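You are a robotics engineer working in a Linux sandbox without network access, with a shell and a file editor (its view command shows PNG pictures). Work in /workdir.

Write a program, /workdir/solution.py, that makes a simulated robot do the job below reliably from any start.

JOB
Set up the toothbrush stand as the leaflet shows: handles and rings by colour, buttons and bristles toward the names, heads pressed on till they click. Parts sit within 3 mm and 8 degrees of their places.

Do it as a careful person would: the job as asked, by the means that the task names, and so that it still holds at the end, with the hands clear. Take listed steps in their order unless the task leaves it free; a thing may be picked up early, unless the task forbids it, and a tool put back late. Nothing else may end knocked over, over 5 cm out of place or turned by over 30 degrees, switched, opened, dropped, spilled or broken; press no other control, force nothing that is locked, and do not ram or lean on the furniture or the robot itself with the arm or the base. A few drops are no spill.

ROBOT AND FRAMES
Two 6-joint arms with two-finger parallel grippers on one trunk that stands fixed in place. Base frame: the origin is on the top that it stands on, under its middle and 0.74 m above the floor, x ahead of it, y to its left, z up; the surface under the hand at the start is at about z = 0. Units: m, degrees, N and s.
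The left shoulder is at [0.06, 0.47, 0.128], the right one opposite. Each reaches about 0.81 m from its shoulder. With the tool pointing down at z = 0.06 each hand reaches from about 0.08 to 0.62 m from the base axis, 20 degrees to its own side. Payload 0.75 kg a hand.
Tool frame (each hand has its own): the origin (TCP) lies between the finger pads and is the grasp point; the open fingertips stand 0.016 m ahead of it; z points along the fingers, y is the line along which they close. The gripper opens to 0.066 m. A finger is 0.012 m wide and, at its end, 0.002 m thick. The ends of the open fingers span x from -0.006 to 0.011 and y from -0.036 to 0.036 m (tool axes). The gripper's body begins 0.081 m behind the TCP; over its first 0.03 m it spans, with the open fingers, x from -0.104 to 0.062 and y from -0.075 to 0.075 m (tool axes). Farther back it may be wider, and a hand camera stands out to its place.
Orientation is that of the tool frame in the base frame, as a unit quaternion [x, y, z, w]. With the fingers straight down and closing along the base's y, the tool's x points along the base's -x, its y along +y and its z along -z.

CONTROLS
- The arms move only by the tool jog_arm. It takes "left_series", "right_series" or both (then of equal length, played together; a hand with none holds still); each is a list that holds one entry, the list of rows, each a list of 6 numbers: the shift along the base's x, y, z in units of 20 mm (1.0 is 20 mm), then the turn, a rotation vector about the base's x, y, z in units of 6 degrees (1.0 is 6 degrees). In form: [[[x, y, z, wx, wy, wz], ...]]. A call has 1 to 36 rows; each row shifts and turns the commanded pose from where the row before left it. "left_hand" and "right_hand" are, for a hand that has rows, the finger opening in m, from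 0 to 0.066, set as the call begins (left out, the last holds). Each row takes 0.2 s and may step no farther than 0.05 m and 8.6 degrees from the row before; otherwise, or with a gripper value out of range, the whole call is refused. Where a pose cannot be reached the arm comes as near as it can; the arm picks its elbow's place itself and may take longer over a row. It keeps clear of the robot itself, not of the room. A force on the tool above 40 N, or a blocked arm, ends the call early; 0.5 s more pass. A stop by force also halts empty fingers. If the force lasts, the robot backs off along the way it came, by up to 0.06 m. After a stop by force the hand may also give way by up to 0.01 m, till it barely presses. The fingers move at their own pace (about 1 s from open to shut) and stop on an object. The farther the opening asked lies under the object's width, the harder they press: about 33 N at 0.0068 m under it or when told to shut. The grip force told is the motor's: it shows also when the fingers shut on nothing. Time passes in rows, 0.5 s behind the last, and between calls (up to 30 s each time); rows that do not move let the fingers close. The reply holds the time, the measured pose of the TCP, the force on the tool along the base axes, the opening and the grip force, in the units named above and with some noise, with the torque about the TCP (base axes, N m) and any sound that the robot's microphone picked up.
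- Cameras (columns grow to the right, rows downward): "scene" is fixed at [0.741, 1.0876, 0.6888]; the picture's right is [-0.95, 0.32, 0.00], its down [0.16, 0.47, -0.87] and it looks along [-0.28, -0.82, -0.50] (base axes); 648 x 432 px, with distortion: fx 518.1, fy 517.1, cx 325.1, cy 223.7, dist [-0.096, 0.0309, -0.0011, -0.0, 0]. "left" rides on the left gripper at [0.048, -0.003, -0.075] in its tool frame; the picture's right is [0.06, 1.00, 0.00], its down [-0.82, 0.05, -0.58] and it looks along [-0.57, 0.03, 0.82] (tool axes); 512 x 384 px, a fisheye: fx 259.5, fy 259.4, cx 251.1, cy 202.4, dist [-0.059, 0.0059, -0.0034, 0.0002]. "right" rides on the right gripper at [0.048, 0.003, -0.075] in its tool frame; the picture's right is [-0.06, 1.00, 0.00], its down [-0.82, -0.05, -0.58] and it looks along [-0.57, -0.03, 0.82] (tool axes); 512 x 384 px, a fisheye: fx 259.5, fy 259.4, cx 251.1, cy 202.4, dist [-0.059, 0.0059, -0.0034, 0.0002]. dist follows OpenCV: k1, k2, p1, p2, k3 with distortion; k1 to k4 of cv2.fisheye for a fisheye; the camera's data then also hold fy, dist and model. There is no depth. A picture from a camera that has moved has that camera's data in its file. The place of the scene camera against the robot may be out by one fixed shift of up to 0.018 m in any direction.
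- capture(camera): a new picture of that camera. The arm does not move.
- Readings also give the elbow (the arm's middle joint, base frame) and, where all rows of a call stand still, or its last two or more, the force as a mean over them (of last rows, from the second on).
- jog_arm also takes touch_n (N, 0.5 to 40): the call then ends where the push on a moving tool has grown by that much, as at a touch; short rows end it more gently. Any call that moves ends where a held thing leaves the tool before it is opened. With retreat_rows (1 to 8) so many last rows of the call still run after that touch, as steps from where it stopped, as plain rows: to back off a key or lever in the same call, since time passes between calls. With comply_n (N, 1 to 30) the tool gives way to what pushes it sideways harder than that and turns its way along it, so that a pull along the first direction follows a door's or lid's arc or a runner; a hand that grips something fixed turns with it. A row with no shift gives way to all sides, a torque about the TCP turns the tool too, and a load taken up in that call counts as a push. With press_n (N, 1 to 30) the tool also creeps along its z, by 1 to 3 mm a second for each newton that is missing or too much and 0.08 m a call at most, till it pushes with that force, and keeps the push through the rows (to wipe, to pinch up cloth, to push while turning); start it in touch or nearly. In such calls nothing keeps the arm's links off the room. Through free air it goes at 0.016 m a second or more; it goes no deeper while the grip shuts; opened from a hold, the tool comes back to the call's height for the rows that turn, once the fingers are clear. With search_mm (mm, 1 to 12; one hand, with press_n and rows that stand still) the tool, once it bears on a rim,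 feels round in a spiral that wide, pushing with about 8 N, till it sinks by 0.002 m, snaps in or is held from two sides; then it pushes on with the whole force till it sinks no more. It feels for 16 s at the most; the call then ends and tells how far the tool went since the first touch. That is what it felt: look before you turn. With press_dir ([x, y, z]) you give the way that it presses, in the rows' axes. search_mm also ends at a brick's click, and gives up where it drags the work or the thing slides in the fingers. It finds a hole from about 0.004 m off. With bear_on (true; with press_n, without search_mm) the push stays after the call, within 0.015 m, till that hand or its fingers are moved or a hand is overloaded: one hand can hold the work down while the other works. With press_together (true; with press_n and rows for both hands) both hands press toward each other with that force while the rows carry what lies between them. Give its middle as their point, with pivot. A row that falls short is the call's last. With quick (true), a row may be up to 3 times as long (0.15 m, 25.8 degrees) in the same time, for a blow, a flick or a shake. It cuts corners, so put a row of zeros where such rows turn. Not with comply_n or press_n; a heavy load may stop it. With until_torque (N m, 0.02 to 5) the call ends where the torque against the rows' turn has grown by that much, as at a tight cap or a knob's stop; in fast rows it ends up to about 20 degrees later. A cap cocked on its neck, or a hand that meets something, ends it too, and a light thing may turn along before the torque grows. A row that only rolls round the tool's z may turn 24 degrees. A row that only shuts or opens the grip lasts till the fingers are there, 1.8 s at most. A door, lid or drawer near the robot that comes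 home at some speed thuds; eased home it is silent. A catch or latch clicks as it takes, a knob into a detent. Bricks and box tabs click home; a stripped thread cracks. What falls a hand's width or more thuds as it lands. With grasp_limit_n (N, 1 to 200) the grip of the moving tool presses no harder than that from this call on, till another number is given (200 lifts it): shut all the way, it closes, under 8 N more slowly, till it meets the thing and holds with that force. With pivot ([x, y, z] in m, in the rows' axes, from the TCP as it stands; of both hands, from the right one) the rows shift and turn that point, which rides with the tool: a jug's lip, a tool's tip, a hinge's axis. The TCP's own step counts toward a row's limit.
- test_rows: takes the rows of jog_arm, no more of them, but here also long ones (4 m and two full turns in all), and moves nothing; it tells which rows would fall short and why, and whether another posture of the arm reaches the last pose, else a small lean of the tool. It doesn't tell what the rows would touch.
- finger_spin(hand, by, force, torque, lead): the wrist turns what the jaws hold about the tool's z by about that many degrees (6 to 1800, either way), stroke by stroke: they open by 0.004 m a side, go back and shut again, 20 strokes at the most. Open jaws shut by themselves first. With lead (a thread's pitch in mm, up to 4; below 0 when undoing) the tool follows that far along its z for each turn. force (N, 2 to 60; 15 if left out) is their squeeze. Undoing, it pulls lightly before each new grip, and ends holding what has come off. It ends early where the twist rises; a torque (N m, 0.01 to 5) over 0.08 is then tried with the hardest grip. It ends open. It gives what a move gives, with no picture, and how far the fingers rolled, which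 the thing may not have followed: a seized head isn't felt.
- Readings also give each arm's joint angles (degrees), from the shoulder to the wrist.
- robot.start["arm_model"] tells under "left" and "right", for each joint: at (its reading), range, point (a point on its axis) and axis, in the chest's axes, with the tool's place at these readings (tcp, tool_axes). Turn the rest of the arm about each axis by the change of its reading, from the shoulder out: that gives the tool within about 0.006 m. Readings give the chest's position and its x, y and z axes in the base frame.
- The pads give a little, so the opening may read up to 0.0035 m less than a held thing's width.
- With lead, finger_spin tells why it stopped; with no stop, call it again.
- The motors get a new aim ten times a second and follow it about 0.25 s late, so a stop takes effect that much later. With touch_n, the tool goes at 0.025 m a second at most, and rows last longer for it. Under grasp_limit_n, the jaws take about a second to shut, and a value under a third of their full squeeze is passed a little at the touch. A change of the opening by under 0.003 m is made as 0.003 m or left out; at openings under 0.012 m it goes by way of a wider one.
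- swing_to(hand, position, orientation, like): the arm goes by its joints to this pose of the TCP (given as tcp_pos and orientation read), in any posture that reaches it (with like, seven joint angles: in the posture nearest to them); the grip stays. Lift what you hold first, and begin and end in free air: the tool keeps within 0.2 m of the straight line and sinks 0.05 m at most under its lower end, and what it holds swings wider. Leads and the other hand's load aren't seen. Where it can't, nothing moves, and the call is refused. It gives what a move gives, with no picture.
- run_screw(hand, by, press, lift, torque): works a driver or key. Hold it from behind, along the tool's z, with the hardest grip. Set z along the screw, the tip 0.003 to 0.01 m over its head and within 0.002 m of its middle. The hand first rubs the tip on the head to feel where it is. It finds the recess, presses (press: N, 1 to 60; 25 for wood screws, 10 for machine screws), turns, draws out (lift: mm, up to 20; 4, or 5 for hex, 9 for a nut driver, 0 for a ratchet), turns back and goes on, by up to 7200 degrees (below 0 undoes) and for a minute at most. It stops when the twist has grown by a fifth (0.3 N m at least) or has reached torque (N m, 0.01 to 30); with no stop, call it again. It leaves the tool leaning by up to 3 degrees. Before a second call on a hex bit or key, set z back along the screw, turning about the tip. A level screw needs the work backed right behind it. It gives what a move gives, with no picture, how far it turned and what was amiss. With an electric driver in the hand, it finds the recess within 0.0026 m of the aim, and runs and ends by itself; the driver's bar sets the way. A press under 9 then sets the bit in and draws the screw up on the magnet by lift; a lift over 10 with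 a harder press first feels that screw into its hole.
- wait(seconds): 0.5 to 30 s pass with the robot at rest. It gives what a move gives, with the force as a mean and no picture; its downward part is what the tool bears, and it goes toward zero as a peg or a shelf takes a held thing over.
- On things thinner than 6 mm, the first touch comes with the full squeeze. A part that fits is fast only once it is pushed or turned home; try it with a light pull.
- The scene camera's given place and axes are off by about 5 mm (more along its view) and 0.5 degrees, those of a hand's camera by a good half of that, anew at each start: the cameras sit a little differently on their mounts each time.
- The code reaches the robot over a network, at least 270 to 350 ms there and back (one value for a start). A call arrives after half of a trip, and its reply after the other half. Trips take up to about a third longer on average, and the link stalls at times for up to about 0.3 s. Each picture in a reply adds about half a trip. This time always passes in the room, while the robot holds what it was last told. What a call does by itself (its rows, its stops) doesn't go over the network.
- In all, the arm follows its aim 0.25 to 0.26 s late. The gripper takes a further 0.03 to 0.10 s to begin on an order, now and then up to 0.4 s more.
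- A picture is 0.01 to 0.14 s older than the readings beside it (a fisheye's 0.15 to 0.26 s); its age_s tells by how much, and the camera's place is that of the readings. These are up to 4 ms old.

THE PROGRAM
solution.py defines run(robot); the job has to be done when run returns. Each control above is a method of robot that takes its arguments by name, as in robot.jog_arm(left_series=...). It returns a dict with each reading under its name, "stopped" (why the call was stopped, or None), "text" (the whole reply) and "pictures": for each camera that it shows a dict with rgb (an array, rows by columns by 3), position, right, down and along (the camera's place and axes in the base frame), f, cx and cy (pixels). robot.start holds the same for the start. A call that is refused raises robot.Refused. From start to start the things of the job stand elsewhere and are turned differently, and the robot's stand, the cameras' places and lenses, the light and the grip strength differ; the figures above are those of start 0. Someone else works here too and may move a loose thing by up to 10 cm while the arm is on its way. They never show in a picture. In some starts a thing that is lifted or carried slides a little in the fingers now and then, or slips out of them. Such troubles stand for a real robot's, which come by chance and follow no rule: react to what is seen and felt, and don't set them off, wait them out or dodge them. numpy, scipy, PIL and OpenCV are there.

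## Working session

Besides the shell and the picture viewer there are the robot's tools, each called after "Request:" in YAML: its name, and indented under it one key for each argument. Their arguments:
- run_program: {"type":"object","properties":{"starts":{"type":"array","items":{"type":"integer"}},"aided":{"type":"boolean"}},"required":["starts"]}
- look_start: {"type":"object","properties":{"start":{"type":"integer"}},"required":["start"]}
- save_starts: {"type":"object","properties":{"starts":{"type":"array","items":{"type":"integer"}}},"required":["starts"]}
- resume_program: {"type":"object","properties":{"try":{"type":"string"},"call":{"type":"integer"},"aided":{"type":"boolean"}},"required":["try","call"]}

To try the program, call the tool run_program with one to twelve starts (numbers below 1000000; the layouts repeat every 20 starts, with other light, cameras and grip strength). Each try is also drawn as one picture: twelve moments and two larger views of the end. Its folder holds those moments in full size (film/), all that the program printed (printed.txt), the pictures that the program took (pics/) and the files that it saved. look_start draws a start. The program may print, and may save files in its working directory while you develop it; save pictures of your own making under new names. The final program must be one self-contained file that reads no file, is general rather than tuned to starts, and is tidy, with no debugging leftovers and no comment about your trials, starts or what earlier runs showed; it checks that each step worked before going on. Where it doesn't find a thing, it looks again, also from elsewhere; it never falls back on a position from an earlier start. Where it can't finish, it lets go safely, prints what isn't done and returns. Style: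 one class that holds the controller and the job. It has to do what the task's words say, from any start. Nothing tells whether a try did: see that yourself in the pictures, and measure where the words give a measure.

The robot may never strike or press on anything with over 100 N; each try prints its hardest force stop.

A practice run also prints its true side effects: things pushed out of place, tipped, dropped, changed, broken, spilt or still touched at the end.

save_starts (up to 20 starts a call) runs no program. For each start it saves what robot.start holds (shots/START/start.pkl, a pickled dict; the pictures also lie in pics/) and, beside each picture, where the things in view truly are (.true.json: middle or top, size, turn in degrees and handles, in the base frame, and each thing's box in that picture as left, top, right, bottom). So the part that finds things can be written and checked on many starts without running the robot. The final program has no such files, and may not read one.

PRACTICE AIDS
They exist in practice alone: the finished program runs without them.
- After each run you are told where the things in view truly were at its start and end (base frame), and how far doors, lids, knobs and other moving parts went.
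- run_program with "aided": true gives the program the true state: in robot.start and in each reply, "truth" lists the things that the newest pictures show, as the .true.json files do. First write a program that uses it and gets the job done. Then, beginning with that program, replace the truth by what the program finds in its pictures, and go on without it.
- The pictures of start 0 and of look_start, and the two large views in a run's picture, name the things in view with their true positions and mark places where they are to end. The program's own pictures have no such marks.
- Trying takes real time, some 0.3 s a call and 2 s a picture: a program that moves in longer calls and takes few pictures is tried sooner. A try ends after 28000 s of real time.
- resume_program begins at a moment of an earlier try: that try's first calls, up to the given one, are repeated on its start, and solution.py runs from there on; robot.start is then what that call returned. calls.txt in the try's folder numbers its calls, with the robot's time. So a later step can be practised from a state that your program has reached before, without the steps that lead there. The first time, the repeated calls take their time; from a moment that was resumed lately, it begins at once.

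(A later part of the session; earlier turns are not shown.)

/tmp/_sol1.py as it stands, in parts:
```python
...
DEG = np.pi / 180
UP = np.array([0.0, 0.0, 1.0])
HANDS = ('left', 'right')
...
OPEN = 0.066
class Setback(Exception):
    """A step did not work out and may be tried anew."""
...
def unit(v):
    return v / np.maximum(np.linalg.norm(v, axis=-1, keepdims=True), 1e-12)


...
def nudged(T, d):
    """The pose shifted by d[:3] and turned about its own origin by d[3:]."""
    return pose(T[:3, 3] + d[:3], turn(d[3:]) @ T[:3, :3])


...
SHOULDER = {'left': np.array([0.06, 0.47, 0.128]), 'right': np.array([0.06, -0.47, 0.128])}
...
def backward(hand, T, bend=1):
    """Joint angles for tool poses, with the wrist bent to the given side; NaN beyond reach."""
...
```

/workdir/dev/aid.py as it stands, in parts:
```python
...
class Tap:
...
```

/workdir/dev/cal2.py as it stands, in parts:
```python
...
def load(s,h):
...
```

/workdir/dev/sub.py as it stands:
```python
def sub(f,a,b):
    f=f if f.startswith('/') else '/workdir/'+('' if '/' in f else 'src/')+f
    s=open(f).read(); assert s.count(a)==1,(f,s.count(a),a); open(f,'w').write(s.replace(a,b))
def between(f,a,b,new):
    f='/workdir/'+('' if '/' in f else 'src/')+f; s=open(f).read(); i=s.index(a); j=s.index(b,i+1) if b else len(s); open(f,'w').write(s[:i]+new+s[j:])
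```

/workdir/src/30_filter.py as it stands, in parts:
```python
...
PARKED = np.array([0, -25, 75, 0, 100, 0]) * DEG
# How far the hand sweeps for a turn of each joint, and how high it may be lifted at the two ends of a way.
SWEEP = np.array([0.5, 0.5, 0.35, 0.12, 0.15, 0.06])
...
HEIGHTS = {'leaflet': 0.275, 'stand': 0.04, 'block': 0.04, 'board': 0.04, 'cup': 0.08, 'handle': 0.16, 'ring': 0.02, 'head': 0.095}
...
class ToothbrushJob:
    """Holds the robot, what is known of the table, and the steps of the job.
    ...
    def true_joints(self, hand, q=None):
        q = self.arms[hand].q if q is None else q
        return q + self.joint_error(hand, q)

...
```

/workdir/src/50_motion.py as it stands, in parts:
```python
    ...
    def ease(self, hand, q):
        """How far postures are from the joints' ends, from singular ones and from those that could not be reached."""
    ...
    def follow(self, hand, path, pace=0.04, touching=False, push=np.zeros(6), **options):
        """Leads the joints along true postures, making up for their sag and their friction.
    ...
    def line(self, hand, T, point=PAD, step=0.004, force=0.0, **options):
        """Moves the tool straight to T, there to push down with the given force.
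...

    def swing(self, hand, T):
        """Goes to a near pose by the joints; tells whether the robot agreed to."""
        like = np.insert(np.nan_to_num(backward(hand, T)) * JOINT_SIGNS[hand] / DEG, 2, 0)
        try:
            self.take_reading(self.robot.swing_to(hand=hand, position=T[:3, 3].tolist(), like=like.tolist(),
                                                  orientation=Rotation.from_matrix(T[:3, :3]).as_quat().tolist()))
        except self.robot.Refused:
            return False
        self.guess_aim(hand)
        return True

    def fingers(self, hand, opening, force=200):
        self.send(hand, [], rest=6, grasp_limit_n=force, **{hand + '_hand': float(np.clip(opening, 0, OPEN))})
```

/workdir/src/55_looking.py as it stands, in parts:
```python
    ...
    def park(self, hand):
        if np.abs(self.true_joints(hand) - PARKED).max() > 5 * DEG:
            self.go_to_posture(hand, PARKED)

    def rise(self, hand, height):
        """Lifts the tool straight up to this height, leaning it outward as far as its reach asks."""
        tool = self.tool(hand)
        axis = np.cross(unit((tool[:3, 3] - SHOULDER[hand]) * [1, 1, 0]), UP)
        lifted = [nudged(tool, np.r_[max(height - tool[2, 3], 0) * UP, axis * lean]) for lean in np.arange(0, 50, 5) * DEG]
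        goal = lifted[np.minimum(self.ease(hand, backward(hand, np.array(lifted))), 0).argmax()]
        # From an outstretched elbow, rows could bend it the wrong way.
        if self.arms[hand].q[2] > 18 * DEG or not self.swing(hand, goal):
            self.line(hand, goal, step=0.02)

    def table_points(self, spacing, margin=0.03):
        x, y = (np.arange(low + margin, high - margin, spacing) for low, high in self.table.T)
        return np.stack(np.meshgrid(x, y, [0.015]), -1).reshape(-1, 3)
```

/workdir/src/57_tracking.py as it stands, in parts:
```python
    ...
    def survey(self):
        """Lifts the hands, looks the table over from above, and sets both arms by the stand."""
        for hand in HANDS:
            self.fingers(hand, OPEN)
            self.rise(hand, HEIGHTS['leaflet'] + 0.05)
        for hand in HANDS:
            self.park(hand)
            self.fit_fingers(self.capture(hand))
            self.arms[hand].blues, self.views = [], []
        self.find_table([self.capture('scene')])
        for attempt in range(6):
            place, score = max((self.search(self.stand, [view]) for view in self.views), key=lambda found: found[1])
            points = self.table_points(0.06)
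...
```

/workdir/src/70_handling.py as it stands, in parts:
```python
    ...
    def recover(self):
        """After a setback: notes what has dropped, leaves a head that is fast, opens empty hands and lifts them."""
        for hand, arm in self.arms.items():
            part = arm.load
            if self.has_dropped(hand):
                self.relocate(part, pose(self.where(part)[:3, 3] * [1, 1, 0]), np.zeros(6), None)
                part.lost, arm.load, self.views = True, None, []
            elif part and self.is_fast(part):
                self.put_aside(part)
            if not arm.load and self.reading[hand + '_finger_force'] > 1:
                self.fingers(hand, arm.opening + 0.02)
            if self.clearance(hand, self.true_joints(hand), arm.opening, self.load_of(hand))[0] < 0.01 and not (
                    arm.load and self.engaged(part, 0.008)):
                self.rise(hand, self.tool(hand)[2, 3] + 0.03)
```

Request:
run_program:
  starts: [244,225,228,250,251,252,255,256,257,262]
  aided: true

```text
start 244: the program ran to its end; ended at 65 s after 26 calls; force stops 0; side effects: none; picture: runs/045_start244/film.png
truly, at the start (base frame, m): toothbrush stand middle [0.113, -0.04, 0.015], turned 85.0 degrees; teal brush handle middle [0.106, -0.281, 0.08], turned 70.0 degrees; teal marker ring middle [0.156, 0.179, 0.004], turned 143.0 degrees; blue brush handle middle [0.225, -0.294, 0.08], turned 93.0 degrees; blue marker ring middle [-0.042, 0.287, 0.008], turned 81.0 degrees; pink brush handle middle [0.046, -0.275, 0.08], turned 78.0 degrees; pink marker ring middle [0.208, 0.232, 0.016], turned 0.0 degrees; yellow brush handle middle [0.166, -0.288, 0.08], turned 100.0 degrees; yellow marker ring middle [0.045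, 0.186, 0.004], turned 73.0 degrees; green rinse cup middle [0.231, 0.166, 0.038], turned 105.0 degrees; fresh brush head middle [0.188, 0.313, 0.052], turned 86.0 degrees; fresh brush head middle [0.128, 0.317, 0.052], turned 86.0 degrees; fresh brush head middle [0.068, 0.321, 0.052], turned 86.0 degrees; fresh brush head middle [0.009, 0.325, 0.052], turned 86.0 degrees; peg board middle [0.094, 0.291, 0.014], turned 86.0 degrees; handle block middle [0.136, -0.284, 0.012], turned 84.0 degrees
truly, at the end (base frame, m): toothbrush stand middle [0.113, -0.04, 0.015], turned 85.0 degrees; teal brush handle middle [0.106, -0.281, 0.08], turned 70.0 degrees; teal marker ring middle [0.156, 0.179, 0.004], turned 143.0 degrees; blue brush handle middle [0.225, -0.294, 0.08], turned 93.0 degrees; blue marker ring middle [-0.042, 0.287, 0.008], turned 81.0 degrees; pink brush handle middle [0.046, -0.275, 0.08], turned 78.0 degrees; pink marker ring middle [0.208, 0.232, 0.016], turned 0.0 degrees; yellow brush handle middle [0.166, -0.288, 0.08], turned 100.0 degrees; yellow marker ring middle [0.045, 0.186, 0.004], turned 73.0 degrees; green rinse cup middle [0.231, 0.166, 0.038], turned 105.0 degrees; fresh brush head middle [0.188, 0.313, 0.052], turned 86.0 degrees; fresh brush head middle [0.128, 0.317, 0.052], turned 86.0 degrees; fresh brush head middle [0.068, 0.321, 0.052], turned 86.0 degrees; fresh brush head middle [0.009, 0.325, 0.052], turned 86.0 degrees
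Nothing is done: the stand cannot be found.
26 4 34s 134MB ['the right arm did not arrive', 'the right arm did not arrive', 'the right arm did not arrive', 'the right arm did not arrive']

start 225: the program ran to its end; ended at 2937 s after 1017 calls; force stops 0; side effects: none; picture: runs/045_start225/film.png
truly, at the start (base frame, m): toothbrush stand middle [0.462, 0.003, 0.015], turned 149.0 degrees; teal brush handle middle [0.379, -0.323, 0.08], turned 77.0 degrees; teal marker ring middle [0.487, 0.211, 0.016], turned 65.0 degrees; blue brush handle middle [0.499, -0.322, 0.08], turned 100.0 degrees; blue marker ring middle [0.307, 0.158, 0.009], turned -131.0 degrees; pink brush handle middle [0.319, -0.324, 0.08], turned 85.0 degrees; pink marker ring middle [0.614, 0.239, 0.004], turned 119.0 degrees; yellow brush handle middle [0.439, -0.322, 0.08], turned 107.0 degrees; yellow marker ring middle [0.386, 0.171, 0.016], turned 134.0 degrees; green rinse cup middle [0.413, 0.329, 0.038], turned -70.0 degrees; fresh brush head middle [0.53, 0.245, 0.052], turned 90.0 degrees; fresh brush head middle [0.47, 0.245, 0.052], turned 90.0 degrees; fresh brush head middle [0.41, 0.244, 0.052], turned 90.0 degrees; fresh brush head middle [0.35, 0.244, 0.052], turned 90.0 degrees; leaflet middle [0.169, -0.036, 0.133], turned 91.0 degrees; handle block middle [0.409, -0.323, 0.012], turned 91.0 degrees
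truly, at the end (base frame, m): toothbrush stand middle [0.462, 0.003, 0.015], turned 149.0 degrees; teal brush handle middle [0.57, -0.061, 0.084], turned 153.0 degrees; teal marker ring middle [0.571, -0.061, 0.132], turned -116.0 degrees; blue brush handle middle [0.523, -0.034, 0.084], turned 150.0 degrees; blue marker ring middle [0.522, -0.034, 0.132], turned 11.0 degrees; pink brush handle middle [0.476, -0.005, 0.084], turned 150.0 degrees; pink marker ring middle [0.476, -0.006, 0.132], turned 168.0 degrees; yellow brush handle middle [0.427, 0.024, 0.084], turned 147.0 degrees; yellow marker ring middle [0.427, 0.024, 0.132], turned 21.0 degrees; green rinse cup middle [0.367, 0.061, 0.048], turned 142.0 degrees; fresh brush head middle [0.428, 0.026, 0.178], turned 151.0 degrees; fresh brush head middle [0.477, -0.003, 0.178], turned 147.0 degrees; fresh brush head middle [0.524, -0.032, 0.178], turned 149.0 degrees; fresh brush head middle [0.571, -0.059, 0.178], turned 149.0 degrees
1017 287 2327s 262MB []

start 228: the program ran to its end; ended at 2607 s after 872 calls; force stops 0; side effects: none; picture: runs/045_start228/film.png
truly, at the start (base frame, m): toothbrush stand middle [0.188, -0.037, 0.015], turned -101.0 degrees; teal brush handle middle [0.296, 0.233, 0.08], turned -114.0 degrees; teal marker ring middle [0.066, -0.123, 0.004], turned 64.0 degrees; blue brush handle middle [0.178, 0.254, 0.08], turned -91.0 degrees; blue marker ring middle [0.275, -0.23, 0.004], turned 18.0 degrees; pink brush handle middle [0.355, 0.223, 0.08], turned -106.0 degrees; pink marker ring middle [0.022, -0.203, 0.004], turned 101.0 degrees; yellow brush handle middle [0.237, 0.244, 0.08], turned -84.0 degrees; yellow marker ring middle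 [0.05, -0.164, 0.004], turned 159.0 degrees; green rinse cup middle [0.312, -0.433, 0.038], turned -56.0 degrees; fresh brush head middle [0.058, -0.333, 0.052], turned -90.0 degrees; fresh brush head middle [0.118, -0.333, 0.052], turned -90.0 degrees; fresh brush head middle [0.178, -0.333, 0.052], turned -90.0 degrees; fresh brush head middle [0.238, -0.333, 0.052], turned -90.0 degrees; handle block middle [0.267, 0.239, 0.012], turned -100.0 degrees; peg board middle [0.15, -0.305, 0.014], turned -90.0 degrees
truly, at the end (base frame, m): toothbrush stand middle [0.188, -0.037, 0.015], turned -101.0 degrees; teal brush handle middle [0.212, 0.086, 0.084], turned -101.0 degrees; teal marker ring middle [0.212, 0.085, 0.132], turned 12.0 degrees; blue brush handle middle [0.201, 0.031, 0.084], turned -100.0 degrees; blue marker ring middle [0.202, 0.032, 0.132], turned -35.0 degrees; pink brush handle middle [0.19, -0.022, 0.084], turned -99.0 degrees; pink marker ring middle [0.19, -0.022, 0.132], turned -145.0 degrees; yellow brush handle middle [0.179, -0.076, 0.084], turned -99.0 degrees; yellow marker ring middle [0.179, -0.076, 0.132], turned -30.0 degrees; green rinse cup middle [0.166, -0.147, 0.048], turned -98.0 degrees; fresh brush head middle [0.177, -0.075, 0.178], turned -98.0 degrees; fresh brush head middle [0.188, -0.022, 0.178], turned -101.0 degrees; fresh brush head middle [0.21, 0.086, 0.178], turned -103.0 degrees; fresh brush head middle [0.199, 0.032, 0.178], turned -100.0 degrees
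872 250 2118s 259MB ['something is not where it was', 'the yellow ring cannot be made out', 'something is not where it was', 'something is not where it was', 'something is not where it was']

start 250: the program ran to its end; ended at 2258 s after 806 calls; force stops 0; side effects: none; picture: runs/045_start250/film.png
truly, at the start (base frame, m): toothbrush stand middle [0.399, 0.021, 0.015], turned 75.0 degrees; teal brush handle middle [0.416, -0.254, 0.08], turned 72.0 degrees; teal marker ring middle [0.538, 0.298, 0.016], turned 92.0 degrees; blue brush handle middle [0.535, -0.262, 0.08], turned 95.0 degrees; blue marker ring middle [0.241, 0.17, 0.004], turned 94.0 degrees; pink brush handle middle [0.356, -0.249, 0.08], turned 80.0 degrees; pink marker ring middle [0.577, 0.293, 0.016], turned 59.0 degrees; yellow brush handle middle [0.475, -0.258, 0.08], turned 102.0 degrees; yellow marker ring middle [0.527, 0.144, 0.004], turned -164.0 degrees; green rinse cup middle [0.48, 0.495, 0.038], turned 28.0 degrees; fresh brush head middle [0.599, 0.355, 0.052], turned 92.0 degrees; fresh brush head middle [0.539, 0.354, 0.052], turned 92.0 degrees; fresh brush head middle [0.479, 0.352, 0.052], turned 92.0 degrees; fresh brush head middle [0.419, 0.35, 0.052], turned 92.0 degrees; leaflet middle [0.182, -0.077, 0.133], turned 96.0 degrees; peg board middle [0.508, 0.325, 0.014], turned 92.0 degrees
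truly, at the end (base frame, m): toothbrush stand middle [0.399, 0.021, 0.015], turned 75.0 degrees; teal brush handle middle [0.366, -0.099, 0.084], turned 74.0 degrees; teal marker ring middle [0.366, -0.099, 0.132], turned 25.0 degrees; blue brush handle middle [0.38, -0.046, 0.084], turned 76.0 degrees; blue marker ring middle [0.381, -0.047, 0.132], turned 123.0 degrees; pink brush handle middle [0.395, 0.007, 0.084], turned 73.0 degrees; pink marker ring middle [0.395, 0.006, 0.132], turned -81.0 degrees; yellow brush handle middle [0.41, 0.06, 0.084], turned 73.0 degrees; yellow marker ring middle [0.41, 0.059, 0.132], turned 2.0 degrees; green rinse cup middle [0.428, 0.129, 0.048], turned -166.0 degrees; fresh brush head middle [0.382, -0.047, 0.178], turned 75.0 degrees; fresh brush head middle [0.397, 0.006, 0.178], turned 73.0 degrees; fresh brush head middle [0.412, 0.059, 0.178], turned 75.0 degrees; fresh brush head middle [0.368, -0.1, 0.178], turned 76.0 degrees
806 233 1844s 247MB ["out of the left arm's reach", 'something is not where it was']

start 251: the program ran to its end; ended at 2105 s after 716 calls; force stops 0; side effects: none; picture: runs/045_start251/film.png
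truly, at the start (base frame, m): toothbrush stand middle [0.171, -0.017, 0.015], turned -96.0 degrees; teal brush handle middle [0.174, 0.231, 0.08], turned -122.0 degrees; teal marker ring middle [0.12, -0.278, 0.016], turned -90.0 degrees; blue brush handle middle [0.06, 0.268, 0.08], turned -99.0 degrees; blue marker ring middle [0.27, -0.091, 0.004], turned -166.0 degrees; pink brush handle middle [0.231, 0.212, 0.08], turned -114.0 degrees; pink marker ring middle [0.174, -0.223, 0.004], turned -54.0 degrees; yellow brush handle middle [0.117, 0.25, 0.08], turned -92.0 degrees; yellow marker ring middle [0.299, -0.204, 0.004], turned 170.0 degrees; green rinse cup middle [0.242, -0.455, 0.038], turned 162.0 degrees; fresh brush head middle [0.058, -0.333, 0.052], turned -90.0 degrees; fresh brush head middle [0.118, -0.333, 0.052], turned -90.0 degrees; fresh brush head middle [0.178, -0.333, 0.052], turned -90.0 degrees; fresh brush head middle [0.238, -0.333, 0.052], turned -90.0 degrees; leaflet middle [0.451, -0.096, 0.133], turned -93.0 degrees; handle block middle [0.146, 0.24, 0.012], turned -108.0 degrees
truly, at the end (base frame, m): toothbrush stand middle [0.171, -0.017, 0.015], turned -96.0 degrees; teal brush handle middle [0.184, 0.108, 0.084], turned -93.0 degrees; teal marker ring middle [0.184, 0.108, 0.132], turned 24.0 degrees; blue brush handle middle [0.177, 0.054, 0.084], turned -95.0 degrees; blue marker ring middle [0.178, 0.054, 0.132], turned 76.0 degrees; pink brush handle middle [0.173, -0.002, 0.084], turned -96.0 degrees; pink marker ring middle [0.173, -0.002, 0.132], turned -26.0 degrees; yellow brush handle middle [0.166, -0.057, 0.084], turned -97.0 degrees; yellow marker ring middle [0.166, -0.057, 0.132], turned -27.0 degrees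; green rinse cup middle [0.159, -0.128, 0.048], turned -38.0 degrees; fresh brush head middle [0.17, -0.002, 0.178], turned -96.0 degrees; fresh brush head middle [0.164, -0.057, 0.178], turned -97.0 degrees; fresh brush head middle [0.175, 0.054, 0.178], turned -97.0 degrees; fresh brush head middle [0.181, 0.108, 0.178], turned -95.0 degrees
716 198 1747s 251MB ['the left arm fell short']

start 252: the program ran to its end; ended at 2356 s after 764 calls; force stops 0; side effects: none; picture: runs/045_start252/film.png
truly, at the start (base frame, m): toothbrush stand middle [0.17, 0.06, 0.015], turned -90.0 degrees; teal brush handle middle [0.274, 0.322, 0.08], turned -101.0 degrees; teal marker ring middle [0.133, -0.133, 0.004], turned 99.0 degrees; blue brush handle middle [0.154, 0.317, 0.08], turned -78.0 degrees; blue marker ring middle [0.206, -0.184, 0.016], turned 82.0 degrees; pink brush handle middle [0.334, 0.325, 0.08], turned -93.0 degrees; pink marker ring middle [0.002, -0.239, 0.004], turned -175.0 degrees; yellow brush handle middle [0.214, 0.32, 0.08], turned -71.0 degrees; yellow marker ring middle [0.167, -0.194, 0.016], turned 111.0 degrees; green rinse cup middle [0.266, -0.046, 0.038], turned 39.0 degrees; fresh brush head middle [0.066, -0.283, 0.052], turned -83.0 degrees; fresh brush head middle [0.126, -0.275, 0.052], turned -83.0 degrees; fresh brush head middle [0.185, -0.267, 0.052], turned -83.0 degrees; fresh brush head middle [0.245, -0.26, 0.052], turned -83.0 degrees; leaflet middle [0.435, -0.023, 0.133], turned -87.0 degrees; peg board middle [0.154, -0.243, 0.014], turned -83.0 degrees
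truly, at the end (base frame, m): toothbrush stand middle [0.17, 0.06, 0.015], turned -90.0 degrees; teal brush handle middle [0.171, 0.185, 0.084], turned -91.0 degrees; teal marker ring middle [0.171, 0.185, 0.132], turned -33.0 degrees; blue brush handle middle [0.171, 0.13, 0.084], turned -91.0 degrees; blue marker ring middle [0.17, 0.13, 0.132], turned -36.0 degrees; pink brush handle middle [0.17, 0.075, 0.084], turned -91.0 degrees; pink marker ring middle [0.17, 0.075, 0.132], turned -78.0 degrees; yellow brush handle middle [0.17, 0.019, 0.084], turned -91.0 degrees; yellow marker ring middle [0.17, 0.019, 0.132], turned 80.0 degrees; green rinse cup middle [0.17, -0.052, 0.048], turned 173.0 degrees; fresh brush head middle [0.168, 0.075, 0.178], turned -91.0 degrees; fresh brush head middle [0.169, 0.13, 0.178], turned -89.0 degrees; fresh brush head middle [0.168, 0.185, 0.178], turned -91.0 degrees; fresh brush head middle [0.168, 0.019, 0.178], turned -92.0 degrees
764 207 1847s 245MB ['the right arm did not arrive']

start 255: the program ran to its end; ended at 2337 s after 803 calls; force stops 0; side effects: none; picture: runs/045_start255/film.png
truly, at the start (base frame, m): toothbrush stand middle [0.142, -0.046, 0.015], turned -90.0 degrees; teal brush handle middle [0.174, 0.259, 0.08], turned -85.0 degrees; teal marker ring middle [0.152, -0.281, 0.016], turned 85.0 degrees; blue brush handle middle [0.06, 0.22, 0.08], turned -62.0 degrees; blue marker ring middle [0.26, -0.219, 0.008], turned 9.0 degrees; pink brush handle middle [0.23, 0.279, 0.08], turned -77.0 degrees; pink marker ring middle [-0.001, -0.353, 0.004], turned 92.0 degrees; yellow brush handle middle [0.117, 0.239, 0.08], turned -55.0 degrees; yellow marker ring middle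 [0.224, -0.263, 0.016], turned 114.0 degrees; green rinse cup middle [0.255, -0.443, 0.038], turned -13.0 degrees; fresh brush head middle [0.068, -0.328, 0.052], turned -85.0 degrees; fresh brush head middle [0.128, -0.323, 0.052], turned -85.0 degrees; fresh brush head middle [0.187, -0.318, 0.052], turned -85.0 degrees; fresh brush head middle [0.247, -0.313, 0.052], turned -85.0 degrees; peg board middle [0.157, -0.293, 0.014], turned -85.0 degrees; leaflet middle [0.467, -0.127, 0.133], turned -107.0 degrees
truly, at the end (base frame, m): toothbrush stand middle [0.141, -0.045, 0.015], turned -90.0 degrees; teal brush handle middle [0.143, 0.079, 0.084], turned -94.0 degrees; teal marker ring middle [0.143, 0.079, 0.132], turned -67.0 degrees; blue brush handle middle [0.143, 0.024, 0.084], turned -89.0 degrees; blue marker ring middle [0.143, 0.023, 0.132], turned 93.0 degrees; pink brush handle middle [0.141, -0.03, 0.084], turned -90.0 degrees; pink marker ring middle [0.141, -0.031, 0.132], turned 158.0 degrees; yellow brush handle middle [0.141, -0.085, 0.084], turned -92.0 degrees; yellow marker ring middle [0.14, -0.085, 0.132], turned 127.0 degrees; green rinse cup middle [0.14, -0.158, 0.048], turned -82.0 degrees; fresh brush head middle [0.14, 0.024, 0.178], turned -92.0 degrees; fresh brush head middle [0.138, -0.085, 0.179], turned -91.0 degrees; fresh brush head middle [0.141, 0.079, 0.178], turned -89.0 degrees; fresh brush head middle [0.139, -0.03, 0.178], turned -91.0 degrees
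803 211 2020s 292MB []

start 256: the program ran to its end; ended at 2081 s after 716 calls; force stops 0; side effects: none; picture: runs/045_start256/film.png
truly, at the start (base frame, m): toothbrush stand middle [0.167, -0.054, 0.015], turned -88.0 degrees; teal brush handle middle [0.206, 0.257, 0.08], turned -73.0 degrees; teal marker ring middle [-0.012, -0.109, 0.004], turned -159.0 degrees; blue brush handle middle [0.104, 0.195, 0.08], turned -50.0 degrees; blue marker ring middle [0.239, -0.206, 0.004], turned 179.0 degrees; pink brush handle middle [0.258, 0.288, 0.08], turned -65.0 degrees; pink marker ring middle [-0.004, -0.18, 0.004], turned -171.0 degrees; yellow marker ring middle [0.18, -0.278, 0.016], turned -90.0 degrees; green rinse cup middle [0.378, -0.287, 0.038], turned 115.0 degrees; fresh brush head middle [0.058, -0.333, 0.052], turned -90.0 degrees; fresh brush head middle [0.118, -0.333, 0.052], turned -90.0 degrees; fresh brush head middle [0.178, -0.333, 0.052], turned -90.0 degrees; fresh brush head middle [0.238, -0.333, 0.052], turned -90.0 degrees; peg board middle [0.15, -0.305, 0.014], turned -90.0 degrees; handle block middle [0.181, 0.241, 0.012], turned -59.0 degrees; leaflet middle [0.464, -0.008, 0.133], turned -104.0 degrees
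truly, at the end (base frame, m): toothbrush stand middle [0.167, -0.054, 0.015], turned -88.0 degrees; teal brush handle middle [0.163, 0.071, 0.084], turned -87.0 degrees; teal marker ring middle [0.163, 0.071, 0.132], turned -126.0 degrees; blue brush handle middle [0.165, 0.016, 0.084], turned -88.0 degrees; blue marker ring middle [0.165, 0.016, 0.132], turned -34.0 degrees; pink brush handle middle [0.166, -0.039, 0.084], turned -86.0 degrees; pink marker ring middle [0.166, -0.039, 0.132], turned -1.0 degrees; yellow brush handle middle [0.167, -0.093, 0.084], turned -90.0 degrees; yellow marker ring middle [0.167, -0.093, 0.132], turned -169.0 degrees; green rinse cup middle [0.17, -0.165, 0.048], turned 47.0 degrees; fresh brush head middle [0.165, -0.093, 0.179], turned -87.0 degrees; fresh brush head middle [0.164, -0.039, 0.178], turned -90.0 degrees; fresh brush head middle [0.16, 0.071, 0.178], turned -89.0 degrees; fresh brush head middle [0.163, 0.016, 0.178], turned -85.0 degrees
716 194 1818s 282MB ['something is not where it was']

start 257: the program ran to its end; ended at 2455 s after 830 calls; force stops 0; side effects: none; picture: runs/045_start257/film.png
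truly, at the start (base frame, m): toothbrush stand middle [0.384, -0.036, 0.015], turned 88.0 degrees; teal brush handle middle [0.423, -0.306, 0.08], turned 89.0 degrees; teal marker ring middle [0.487, 0.095, 0.004], turned 141.0 degrees; blue brush handle middle [0.54, -0.278, 0.08], turned 112.0 degrees; blue marker ring middle [0.298, 0.168, 0.004], turned 169.0 degrees; pink brush handle middle [0.365, -0.32, 0.08], turned 97.0 degrees; pink marker ring middle [0.49, 0.154, 0.004], turned -121.0 degrees; yellow brush handle middle [0.481, -0.292, 0.08], turned 119.0 degrees; yellow marker ring middle [0.34, 0.262, 0.016], turned -18.0 degrees; green rinse cup middle [0.315, 0.458, 0.038], turned 43.0 degrees; fresh brush head middle [0.5, 0.3, 0.052], turned 87.0 degrees; fresh brush head middle [0.44, 0.304, 0.052], turned 87.0 degrees; fresh brush head middle [0.381, 0.308, 0.052], turned 87.0 degrees; fresh brush head middle [0.321, 0.311, 0.052], turned 87.0 degrees; leaflet middle [0.186, -0.124, 0.133], turned 88.0 degrees; handle block middle [0.452, -0.299, 0.012], turned 103.0 degrees
truly, at the end (base frame, m): toothbrush stand middle [0.384, -0.036, 0.015], turned 88.0 degrees; teal brush handle middle [0.381, -0.161, 0.084], turned 86.0 degrees; teal marker ring middle [0.382, -0.16, 0.132], turned 62.0 degrees; blue brush handle middle [0.382, -0.106, 0.084], turned 88.0 degrees; blue marker ring middle [0.381, -0.106, 0.132], turned -61.0 degrees; pink brush handle middle [0.384, -0.052, 0.084], turned 89.0 degrees; pink marker ring middle [0.384, -0.051, 0.132], turned -99.0 degrees; yellow brush handle middle [0.385, 0.004, 0.084], turned 90.0 degrees; yellow marker ring middle [0.385, 0.004, 0.132], turned -178.0 degrees; green rinse cup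 middle [0.388, 0.076, 0.048], turned 120.0 degrees; fresh brush head middle [0.387, 0.004, 0.178], turned 87.0 degrees; fresh brush head middle [0.383, -0.161, 0.178], turned 87.0 degrees; fresh brush head middle [0.384, -0.106, 0.178], turned 87.0 degrees; fresh brush head middle [0.386, -0.052, 0.178], turned 86.0 degrees
830 246 1969s 265MB []

start 262: the program ran to its end; ended at 2078 s after 727 calls; force stops 0; side effects: none; picture: runs/045_start262/film.png
truly, at the start (base frame, m): toothbrush stand middle [0.122, -0.047, 0.015], turned 83.0 degrees; teal brush handle middle [0.026, -0.284, 0.08], turned 79.0 degrees; teal marker ring middle [0.12, 0.241, 0.008], turned 13.0 degrees; blue brush handle middle [0.146, -0.278, 0.08], turned 102.0 degrees; blue marker ring middle [-0.074, 0.089, 0.004], turned -154.0 degrees; pink brush handle middle [-0.034, -0.287, 0.08], turned 87.0 degrees; pink marker ring middle [0.269, 0.089, 0.004], turned 45.0 degrees; yellow brush handle middle [0.086, -0.281, 0.08], turned 109.0 degrees; yellow marker ring middle [0.063, 0.257, 0.016], turned -53.0 degrees; green rinse cup middle [0.273, 0.291, 0.038], turned -41.0 degrees; fresh brush head middle [0.174, 0.344, 0.052], turned 98.0 degrees; fresh brush head middle [0.115, 0.335, 0.052], turned 98.0 degrees; fresh brush head middle [0.055, 0.327, 0.052], turned 98.0 degrees; fresh brush head middle [-0.004, 0.319, 0.052], turned 98.0 degrees; peg board middle [0.087, 0.303, 0.014], turned 98.0 degrees; handle block middle [0.056, -0.282, 0.012], turned 93.0 degrees
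truly, at the end (base frame, m): toothbrush stand middle [0.122, -0.047, 0.015], turned 83.0 degrees; teal brush handle middle [0.107, -0.172, 0.084], turned 82.0 degrees; teal marker ring middle [0.107, -0.171, 0.132], turned -160.0 degrees; blue brush handle middle [0.113, -0.116, 0.084], turned 85.0 degrees; blue marker ring middle [0.112, -0.117, 0.132], turned -120.0 degrees; pink brush handle middle [0.12, -0.062, 0.084], turned 84.0 degrees; pink marker ring middle [0.12, -0.061, 0.132], turned -10.0 degrees; yellow brush handle middle [0.126, -0.007, 0.084], turned 82.0 degrees; yellow marker ring middle [0.126, -0.007, 0.132], turned 51.0 degrees; green rinse cup middle [0.135, 0.064, 0.048], turned 2.0 degrees; fresh brush head middle [0.128, -0.007, 0.178], turned 82.0 degrees; fresh brush head middle [0.109, -0.172, 0.179], turned 83.0 degrees; fresh brush head middle [0.115, -0.117, 0.178], turned 82.0 degrees; fresh brush head middle [0.122, -0.062, 0.178], turned 83.0 degrees
727 203 1764s 247MB []
```

```bash
cd /workdir && cat runs/045_start244/trace.txt | cut -c1-200 | head -30; cat > /tmp/a.py <<'E'
import pickle
L=pickle.load(open('runs/045_start244/log.pkl','rb'))
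for i,(n,kw,r,_) in enumerate(L):
    print(i+1,n,[k+(':%d'%len(v[0]) if 'series' in k else '') for k,v in kw.items()], r.get('right_joint angles'), r.get('right_tcp_pos'), r.get('right_ft_force'))
print(L[3][1]); print(L[3][2]['text'][-600:])
E
python3 /tmp/a.py
```

```text
0 [0s] survey
SETBACK 8 the right arm did not arrive
8 [12s] recover
8 [12s] survey
SETBACK 14 the right arm did not arrive
14 [19s] recover
14 [19s] survey
SETBACK 20 the right arm did not arrive
20 [26s] recover
20 [26s] survey
SETBACK 26 the right arm did not arrive
END 26 4 34s
1 jog_arm ['left_series:6', 'grasp_limit_n', 'left_hand'] [64.6, 51.3, 0.0, 9.7, 0.1, 120.3, 64.0] [0.2864, 0.0082, 0.2147] [0.4, 1.4, 1.5]
2 jog_arm ['left_series:3'] [64.6, 51.3, 0.0, 9.7, 0.1, 120.3, 64.0] [0.2864, 0.0082, 0.2147] [0.6, 0.3, 1.6]
3 jog_arm ['right_series:6', 'grasp_limit_n', 'right_hand'] [64.6, 51.3, 0.0, 9.7, 0.1, 120.3, 64.0] [0.2864, 0.0082, 0.2147] [0.2, 0.8, 2.2]
4 swing_to ['hand', 'position', 'like', 'orientation'] [64.6, 46.2, 0.0, 2.0, 0.2, 114.7, 64.0] [0.2912, 0.0182, 0.3018] [1.1, 1.0, -3.2]
5 jog_arm ['left_series:19'] [64.6, 46.2, 0.0, 2.0, 0.2, 114.7, 64.0] [0.2912, 0.0183, 0.3018] [0.1, 1.4, -2.6]
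6 capture ['camera'] None None None
7 jog_arm ['right_series:36'] [2.5, 18.2, 0.0, 4.5, 11.1, 126.9, 10.7] [0.4225, -0.4238, 0.5002] [14.7, 1.1, 25.6]
8 jog_arm ['right_series:8'] [-3.0, 16.7, 0.0, 4.4, 13.7, 127.0, 7.3] [0.4143, -0.4507, 0.5102] [14.6, -0.1, 26.4]
9 jog_arm ['left_series:6', 'grasp_limit_n', 'left_hand'] [-3.0, 16.7, 0.0, 4.4, 13.7, 127.0, 7.3] [0.4143, -0.4507, 0.5102] [13.3, -0.2, 26.6]
10 jog_arm ['left_series:3'] [-3.0, 16.7, 0.0, 4.4, 13.7, 127.0, 7.3] [0.4143, -0.4507, 0.5102] [14.5, -0.1, 26.0]
11 jog_arm ['right_series:6', 'grasp_limit_n', 'right_hand'] [-3.0, 16.7, 0.0, 4.4, 13.7, 127.0, 7.3] [0.4143, -0.4507, 0.5102] [14.6, -0.6, 26.9]
12 swing_to ['hand', 'position', 'like', 'orientation'] [-3.3, 18.0, 0.0, 4.8, 13.7, 126.9, 6.5] [0.4237, -0.4532, 0.5007] [15.3, -2.9, 34.7]
13 capture ['camera'] None None None
14 jog_arm ['right_series:28'] [0.4, 14.4, 0.0, 3.9, 1.5, 127.2, 1.7] [0.3999, -0.4635, 0.5242] [11.0, -1.1, 22.8]
15 jog_arm ['left_series:6', 'grasp_limit_n', 'left_hand'] [0.4, 14.4, 0.0, 3.9, 1.5, 127.2, 1.7] [0.3999, -0.4635, 0.5242] [11.7, -0.5, 23.3]
16 jog_arm ['left_series:3'] [0.4, 14.4, 0.0, 3.9, 1.5, 127.2, 1.7] [0.3999, -0.4635, 0.5242] [10.7, -0.9, 23.2]
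17 jog_arm ['right_series:6', 'grasp_limit_n', 'right_hand'] [0.4, 14.4, 0.0, 3.9, 1.5, 127.2, 1.7] [0.3999, -0.4635, 0.5242] [11.5, -0.8, 23.8]
18 swing_to ['hand', 'position', 'like', 'orientation'] [0.4, 15.6, 0.0, 4.3, 1.9, 127.0, 1.2] [0.409, -0.4619, 0.516] [12.6, 0.3, 32.6]
19 capture ['camera'] None None None
20 jog_arm ['right_series:27'] [0.1, 14.7, 0.0, 3.9, 1.3, 127.1, 1.2] [0.402, -0.4656, 0.5223] [12.6, 0.5, 23.7]
21 jog_arm ['left_series:6', 'grasp_limit_n', 'left_hand'] [0.1, 14.7, 0.0, 3.9, 1.3, 127.1, 1.2] [0.402, -0.4656, 0.5223] [12.2, 0.6, 23.6]
22 jog_arm ['left_series:3'] [0.1, 14.7, 0.0, 3.9, 1.3, 127.1, 1.2] [0.402, -0.4656, 0.5223] [11.5, 1.1, 23.9]
23 jog_arm ['right_series:6', 'grasp_limit_n', 'right_hand'] [0.1, 14.7, 0.0, 3.9, 1.3, 127.1, 1.2] [0.402, -0.4656, 0.5223] [12.0, 0.2, 23.9]
24 swing_to ['hand', 'position', 'like', 'orientation'] [0.2, 15.5, 0.0, 4.3, 1.0, 127.0, 1.1] [0.4089, -0.4661, 0.5163] [12.7, 0.4, 32.9]
25 capture ['camera'] None None None
26 jog_arm ['right_series:27'] [-0.1, 15.1, 0.0, 4.0, 1.5, 127.1, 0.9] [0.4049, -0.4663, 0.5196] [12.5, 1.8, 24.7]
{'hand': 'right', 'position': [0.28649260365177964, 0.008247146726776112, 0.325], 'like': [64.62240997104, 24.781527658159717, 0.0, 38.99351811434443, 0.09509060305361232, 92.5482924393344, 63.97514439434486], 'orientation': [-0.005734463157215307, 0.978713247037319, 0.18520336172057203, 0.088245174448041]}
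0.4]
left_ft_torque: [0.05, -0.02, 0.03]
left_gripper_width: 0.0661
left_finger_force: 0.1
left_joint angles: [36.4, -8.2, 0.0, 78.2, 0.0, 111.0, 36.2]
left_elbow: [0.0731, 0.4601, 0.4329]
right_tcp_pos: [0.2912, 0.0182, 0.3018]
right_orientation: [-0.005, 0.989, 0.134, 0.064]
right_ft_force: [1.1, 1.0, -3.2]
right_ft_torque: [-0.11, 0.01, -0.04]
right_gripper_width: 0.0661
right_finger_force: 0.0
right_joint angles: [64.6, 46.2, 0.0, 2.0, 0.2, 114.7, 64.0]
right_elbow: [0.1711, -0.2369, 0.2929]
chest position: [-0.0, -0.0, 0.128]
chest axes: [[1.0, 0.0, 0.0], [0.0, 1.0, 0.0], [0.0, 0.0, 1.0]]
```

```bash
cd /workdir && cat > /tmp/e.py <<'E'
exec(open('/workdir/dev/sub.py').read())
between('50_motion.py',"    def swing(self, hand, T):","    def fingers(self","")
between('55_looking.py',"    def rise(self, hand, height):","    def table_points(",'''    def lifted(self, hand, height):
        """The tool's pose straight up at this height, leant outward as far as its reach asks."""
        tool = self.tool(hand)
        axis = np.cross(unit((tool[:3, 3] - SHOULDER[hand]) * [1, 1, 0]), UP)
        poses = [nudged(tool, np.r_[max(height - tool[2, 3], 0) * UP, axis * lean]) for lean in np.arange(0, 50, 5) * DEG]
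        return poses[np.minimum(self.ease(hand, backward(hand, np.array(poses))), 0).argmax()]

    def rise(self, hand):
        """Lifts the tool over all that may stand on the table."""
        start, goal = self.true_joints(hand), backward(hand, self.lifted(hand, HEIGHTS['leaflet'] + 0.05))
        if not np.isfinite(goal).all():
            raise Setback(f'the {hand} hand cannot be lifted')
        # An outstretched elbow bends the right way only if the hand first nods inward.
        nod = start + ELBOW_NOD * (start[2] < 20 * DEG)
        self.follow(hand, np.vstack([nod, np.linspace(nod[-1], goal, 9)[1:]]))

''')
sub('57_tracking.py',"self.rise(hand, HEIGHTS['leaflet'] + 0.05)","self.rise(hand)")
sub('70_handling.py',"self.rise(hand, self.tool(hand)[2, 3] + 0.03)","self.line(hand, self.lifted(hand, self.tool(hand)[2, 3] + 0.03), step=0.02)")
sub('30_filter.py',"# How far the hand sweeps","ELBOW_NOD = np.array([[0, -1, 2, 0, 4, 0], [0, -2, 4, 0, 8, 0], [0, -5, 10, 0, 8, 0], [0, -11, 22, 0, 3, 0]]) * DEG\n# How far the hand sweeps")
E
python3 /tmp/e.py; cat > dev/only_rise.py <<'E'

def run(robot):
    robot = Tap(robot); job = ToothbrushJob(robot); job._faces = []
    for hand in HANDS:
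        print(hand, robot.start[hand + '_joint angles'])
        job.fingers(hand, OPEN)
        try: job.rise(hand)
        except Setback as e: print(e)
        print('  ', job.reading[hand + '_joint angles'], job.reading[hand + '_tcp_pos'])
    for hand in HANDS:
        job.park(hand)
E
dev/build.sh dev/aid.py dev/trace.py dev/only_rise.py
```

```text
2862 solution.py
```

Request:
run_program:
  starts: [244,51]
  aided: true

```text
start 244: the program ran to its end; ended at 24 s after 6 calls; force stops 0; side effects: none; picture: runs/046_start244/film.png
truly, at the start (base frame, m): toothbrush stand middle [0.113, -0.04, 0.015], turned 85.0 degrees; teal brush handle middle [0.106, -0.281, 0.08], turned 70.0 degrees; teal marker ring middle [0.156, 0.179, 0.004], turned 143.0 degrees; blue brush handle middle [0.225, -0.294, 0.08], turned 93.0 degrees; blue marker ring middle [-0.042, 0.287, 0.008], turned 81.0 degrees; pink brush handle middle [0.046, -0.275, 0.08], turned 78.0 degrees; pink marker ring middle [0.208, 0.232, 0.016], turned 0.0 degrees; yellow brush handle middle [0.166, -0.288, 0.08], turned 100.0 degrees; yellow marker ring middle [0.045, 0.186, 0.004], turned 73.0 degrees; green rinse cup middle [0.231, 0.166, 0.038], turned 105.0 degrees; fresh brush head middle [0.188, 0.313, 0.052], turned 86.0 degrees; fresh brush head middle [0.128, 0.317, 0.052], turned 86.0 degrees; fresh brush head middle [0.068, 0.321, 0.052], turned 86.0 degrees; fresh brush head middle [0.009, 0.325, 0.052], turned 86.0 degrees; peg board middle [0.094, 0.291, 0.014], turned 86.0 degrees; handle block middle [0.136, -0.284, 0.012], turned 84.0 degrees
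truly, at the end (base frame, m): toothbrush stand middle [0.113, -0.04, 0.015], turned 85.0 degrees; teal brush handle middle [0.106, -0.281, 0.08], turned 70.0 degrees; teal marker ring middle [0.156, 0.179, 0.004], turned 143.0 degrees; blue brush handle middle [0.225, -0.294, 0.08], turned 93.0 degrees; blue marker ring middle [-0.042, 0.287, 0.008], turned 81.0 degrees; pink brush handle middle [0.046, -0.275, 0.08], turned 78.0 degrees; pink marker ring middle [0.208, 0.232, 0.016], turned 0.0 degrees; yellow brush handle middle [0.166, -0.288, 0.08], turned 100.0 degrees; yellow marker ring middle [0.045, 0.186, 0.004], turned 73.0 degrees; green rinse cup middle [0.231, 0.166, 0.038], turned 105.0 degrees; fresh brush head middle [0.188, 0.313, 0.052], turned 86.0 degrees; fresh brush head middle [0.128, 0.317, 0.052], turned 86.0 degrees; fresh brush head middle [0.068, 0.321, 0.052], turned 86.0 degrees; fresh brush head middle [0.009, 0.325, 0.052], turned 86.0 degrees
left [36.4, -8.2, 0.0, 78.2, 0.0, 111.0, 36.2]
   [36.4, -8.2, 0.0, 78.2, 0.0, 111.0, 36.2] [0.2974, 0.2954, 0.3358]
right [64.6, 51.5, 0.0, 9.6, 0.1, 120.2, 64.0]
   [64.6, 24.8, 0.0, 39.4, 0.1, 92.5, 63.8] [0.2872, 0.0076, 0.3228]

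start 51: the program ran to its end; ended at 23 s after 6 calls; force stops 0; side effects: none; picture: runs/046_start51/film.png
truly, at the start (base frame, m): toothbrush stand middle [0.171, -0.017, 0.015], turned -96.0 degrees; teal brush handle middle [0.174, 0.231, 0.08], turned -122.0 degrees; teal marker ring middle [0.12, -0.278, 0.016], turned -90.0 degrees; blue brush handle middle [0.06, 0.268, 0.08], turned -99.0 degrees; blue marker ring middle [0.27, -0.091, 0.004], turned -166.0 degrees; pink brush handle middle [0.231, 0.212, 0.08], turned -114.0 degrees; pink marker ring middle [0.174, -0.223, 0.004], turned -54.0 degrees; yellow brush handle middle [0.117, 0.25, 0.08], turned -92.0 degrees; yellow marker ring middle [0.299, -0.204, 0.004], turned 170.0 degrees; green rinse cup middle [0.242, -0.455, 0.038], turned 162.0 degrees; fresh brush head middle [0.058, -0.333, 0.052], turned -90.0 degrees; fresh brush head middle [0.118, -0.333, 0.052], turned -90.0 degrees; fresh brush head middle [0.178, -0.333, 0.052], turned -90.0 degrees; fresh brush head middle [0.238, -0.333, 0.052], turned -90.0 degrees; leaflet middle [0.451, -0.096, 0.133], turned -93.0 degrees; peg board middle [0.15, -0.305, 0.014], turned -90.0 degrees
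truly, at the end (base frame, m): toothbrush stand middle [0.171, -0.017, 0.015], turned -96.0 degrees; teal brush handle middle [0.174, 0.231, 0.08], turned -122.0 degrees; teal marker ring middle [0.12, -0.278, 0.016], turned -90.0 degrees; blue brush handle middle [0.06, 0.268, 0.08], turned -99.0 degrees; blue marker ring middle [0.27, -0.091, 0.004], turned -166.0 degrees; pink brush handle middle [0.231, 0.212, 0.08], turned -114.0 degrees; pink marker ring middle [0.174, -0.223, 0.004], turned -54.0 degrees; yellow brush handle middle [0.117, 0.25, 0.08], turned -92.0 degrees; yellow marker ring middle [0.299, -0.204, 0.004], turned 170.0 degrees; green rinse cup middle [0.242, -0.455, 0.038], turned 162.0 degrees; fresh brush head middle [0.058, -0.333, 0.052], turned -90.0 degrees; fresh brush head middle [0.118, -0.333, 0.052], turned -90.0 degrees; fresh brush head middle [0.178, -0.333, 0.052], turned -90.0 degrees; fresh brush head middle [0.238, -0.333, 0.052], turned -90.0 degrees
left [64.5, 49.3, 0.0, 13.9, 0.1, 118.5, 64.0]
   [64.4, 25.1, 0.0, 38.9, 0.1, 93.9, 63.7] [0.2869, -0.0045, 0.3211]
right [13.7, -18.0, 0.0, 101.6, -0.1, 97.5, 13.6]
   [13.7, -15.7, 0.0, 88.3, -0.1, 108.4, 13.3] [0.3118, -0.409, 0.3233]
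```

```bash
cd /workdir && for r in 228 250 251 252 256; do echo "== $r"; grep -n -B4 -A3 "SETBACK" runs/045_start$r/trace.txt | cut -c1-165; done | head -120
```

```text
== 228
187-   #68 l thand:F(0.73,0.74,0.71,107,7)e[0,1,0]y0 bhand:F tring*:F(0.58,1.00,0.89,71,1)e[0,1,-1]t16/17q0.90/0.00 thand:+0~4.7 bhand:-9~6.2
188-   #69 l stan:F(0.45,1.00,0.97,117,3)e[-1,1,0]y-1 boar:T bloc:F thand:F(0.70,0.88,0.89,116,11)e[0,1,0]y0 bhand:F phand:F tring*:F(0.52,1.00,0.75,58,2)e[-1,1,-1]q
189-250 [596s] feel_in tring* 
190-   #70 l stan:F(0.43,1.00,1.00,125,2)e[-1,1,0]y-1 bloc:F thand:F(0.47,0.92,0.91,95,4)e[0,1,0]y0 bhand:F phand:F yhand:F tring*:F(0.40,1.00,0.78,60,1)e[-1,1,-1]q0
191:SETBACK 251 something is not where it was
192-251 [597s] recover
193-252 [600s] bring tring*
194-252 [600s] confirm bloc
--
279-   #104 l bloc:F yring:T(1.00,0.77,0.51,40,-1)e[306,377,29]t90/0
280-   #105 l bloc:F yring:T(1.00,0.53,0.35,31,-1)e[306,377,29]t90/0
281-   #106 r bloc:F thand:F yring:T(1.00,0.67,0.38,19,-1)e[306,377,29]t90/0
282-   find yring True 5 score 0.45 [0.306 0.227 0.013] e[254,394,11]t47/0
283:SETBACK 360 the yellow ring cannot be made out
284-360 [872s] recover
285-360 [872s] bring yring
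286-360 [872s] confirm bloc
--
487-   shut 0.0089 4.2
488-   #185 r cup:F head3:F head3:-0~2.0
489-647 [1578s] study head3
490-   #186 r cup:F head3:G(1.00,0.35,0.16,22,-1)e[-34,30,32]y11t0/86
491:SETBACK 649 something is not where it was
492-649 [1585s] recover
493-649 [1585s] bring head3
494-   find head3 True 1 score 0.69 [ 0.383 -0.694  0.005] e[22,-77,22]y-18t52/86
--
523-   shut 0.0107 4.2
524-   #203 r head3:G(0.96,0.22)e[-58,-31,32]y-179t0/86
525-708 [1729s] study head3
526-   #204 r head3:G(1.00,0.73,0.52,48,-1)e[-58,-31,32]y-179t0/86
527:SETBACK 711 something is not where it was
528-711 [1734s] recover
529-711 [1734s] bring head3
530-   find head3 True 1 score 0.82 [ 0.514 -0.435  0.   ] e[-26,-19,32]y92t0/86
--
533-   #206 r head3:T(1.00,0.62,0.52,46,-1)e[-26,-19,32]y92t0/86
534-   find head3 True 2 score 0.72 [ 0.511 -0.434  0.   ] e[-28,-15,32]y164t0/86
535-   face_head 0.06 e[-29,-17,32]y164t1/86
536-   #207 r head3:G(1.00,0.27)e[-29,-17,32]y164t1/86
537:SETBACK 717 something is not where it was
538-717 [1745s] recover
539-717 [1745s] bring head3
540-   find head3 True 2 score 0.90 [ 0.574 -0.402  0.007] e[-2,-2,1]y169t90/86
== 250
381-   plan head1* left final pitch 39 w None worth 1.10
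382-488 [1060s] fit_in head1* 
383-   #144 l stan:F(0.28,1.00,1.00,99,4)e[0,2,0]y0 bloc:F thand:F bhand:F(0.39,0.91,0.89,92,6)e[0,1,0]y1 phand:F yhand:F tring:F bring:F pring:F yring:F head1*:F(0.
384-   #145 l stan:F(0.33,0.99,1.00,97,2)e[0,2,0]y0 thand:F bhand:F(0.41,0.68,0.82,80,6)e[0,1,0]y1 phand:F tring:F bring:F head1*:F()e[0,1,0]y2t57/58q0.40/0.82 head0
385:SETBACK 493 out of the left arm's reach
386-493 [1079s] recover
387-493 [1079s] bring head1*
388-   plan head1* left relay [0.17 0.25] pitch 36 w None worth 0.70
--
400-   shut 0.0108 4.0
401-   #152 l boar:F head1:G(1.00,0.00)e[-39,-23,34]y77t0/91
402-528 [1148s] study head1
403-   #153 l boar:F head1:G(0.77,0.49,0.22,24,-1)e[-39,-23,34]y77t0/91
404:SETBACK 530 something is not where it was
405-530 [1151s] recover
406-530 [1151s] bring head1
407-   find head1 True 1 score 0.64 [0.206 0.271 0.007] e[-49,-6,-2]y-108t90/91
== 251
48-   #20 l stan:F(0.59,0.99,0.99,145,3)e[-7,2,0]y-0 thand:F(0.33,1.00,0.84,63,5)e[-4,2,0]y-8 bhand:F yhand:F bhand:-88~4.0 yhand:-2~3.5
49-   #21 l stan:F(0.71,1.00,1.00,244,3)e[-7,2,0]y-0 bloc:T thand:F(0.73,0.81,0.94,135,1)e[-4,2,0]y-7 phand:F yhand:F
50-   #22 r bloc:F thand:F(0.73,1.00,0.82,136,7)e[-5,2,0]y-7 bhand:F phand:F
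51-   TEXT 66 ["left hand out of reach, approached as far as the arm can: row 25 (row 25: the arm would meet the robot's body; short by 0.008 m and 2.0 degrees)"]
52:SETBACK 66 the left arm fell short
53-66 [242s] recover
54-66 [242s] bring thand
55-66 [242s] study thand
== 252
444-   shut 0.0099 28.8
445-   #165 r stan:F(0.26,0.97,1.00,85,1)e[4,3,0]y1 boar:F head3*:F(0.86,0.54)e[8,4,-1]y1q0.83/0.00 head3*:+1~2.0
446-   plan head3* right relay [0.27 0.06] pitch 11 w None worth 0.53
447-604 [1388s] set_down head3* 
448:SETBACK 607 the right arm did not arrive
449-607 [1407s] recover
450-607 [1407s] bring head3*
451-   plan head3* right relay [0.27 0.06] pitch 11 w None worth 0.53
== 256
231-307 [713s] put_aside bring
232-307 [713s] bring pring
233-307 [713s] study pring
234-   #87 r boar:T pring:G(1.00,0.00)e[20,60,0]
235:SETBACK 310 something is not where it was
236-310 [722s] recover
237-310 [722s] bring pring
238-   find pring True 1 score 0.93 [-0.024 -0.243  0.   ] e[-1,-2,0]
```

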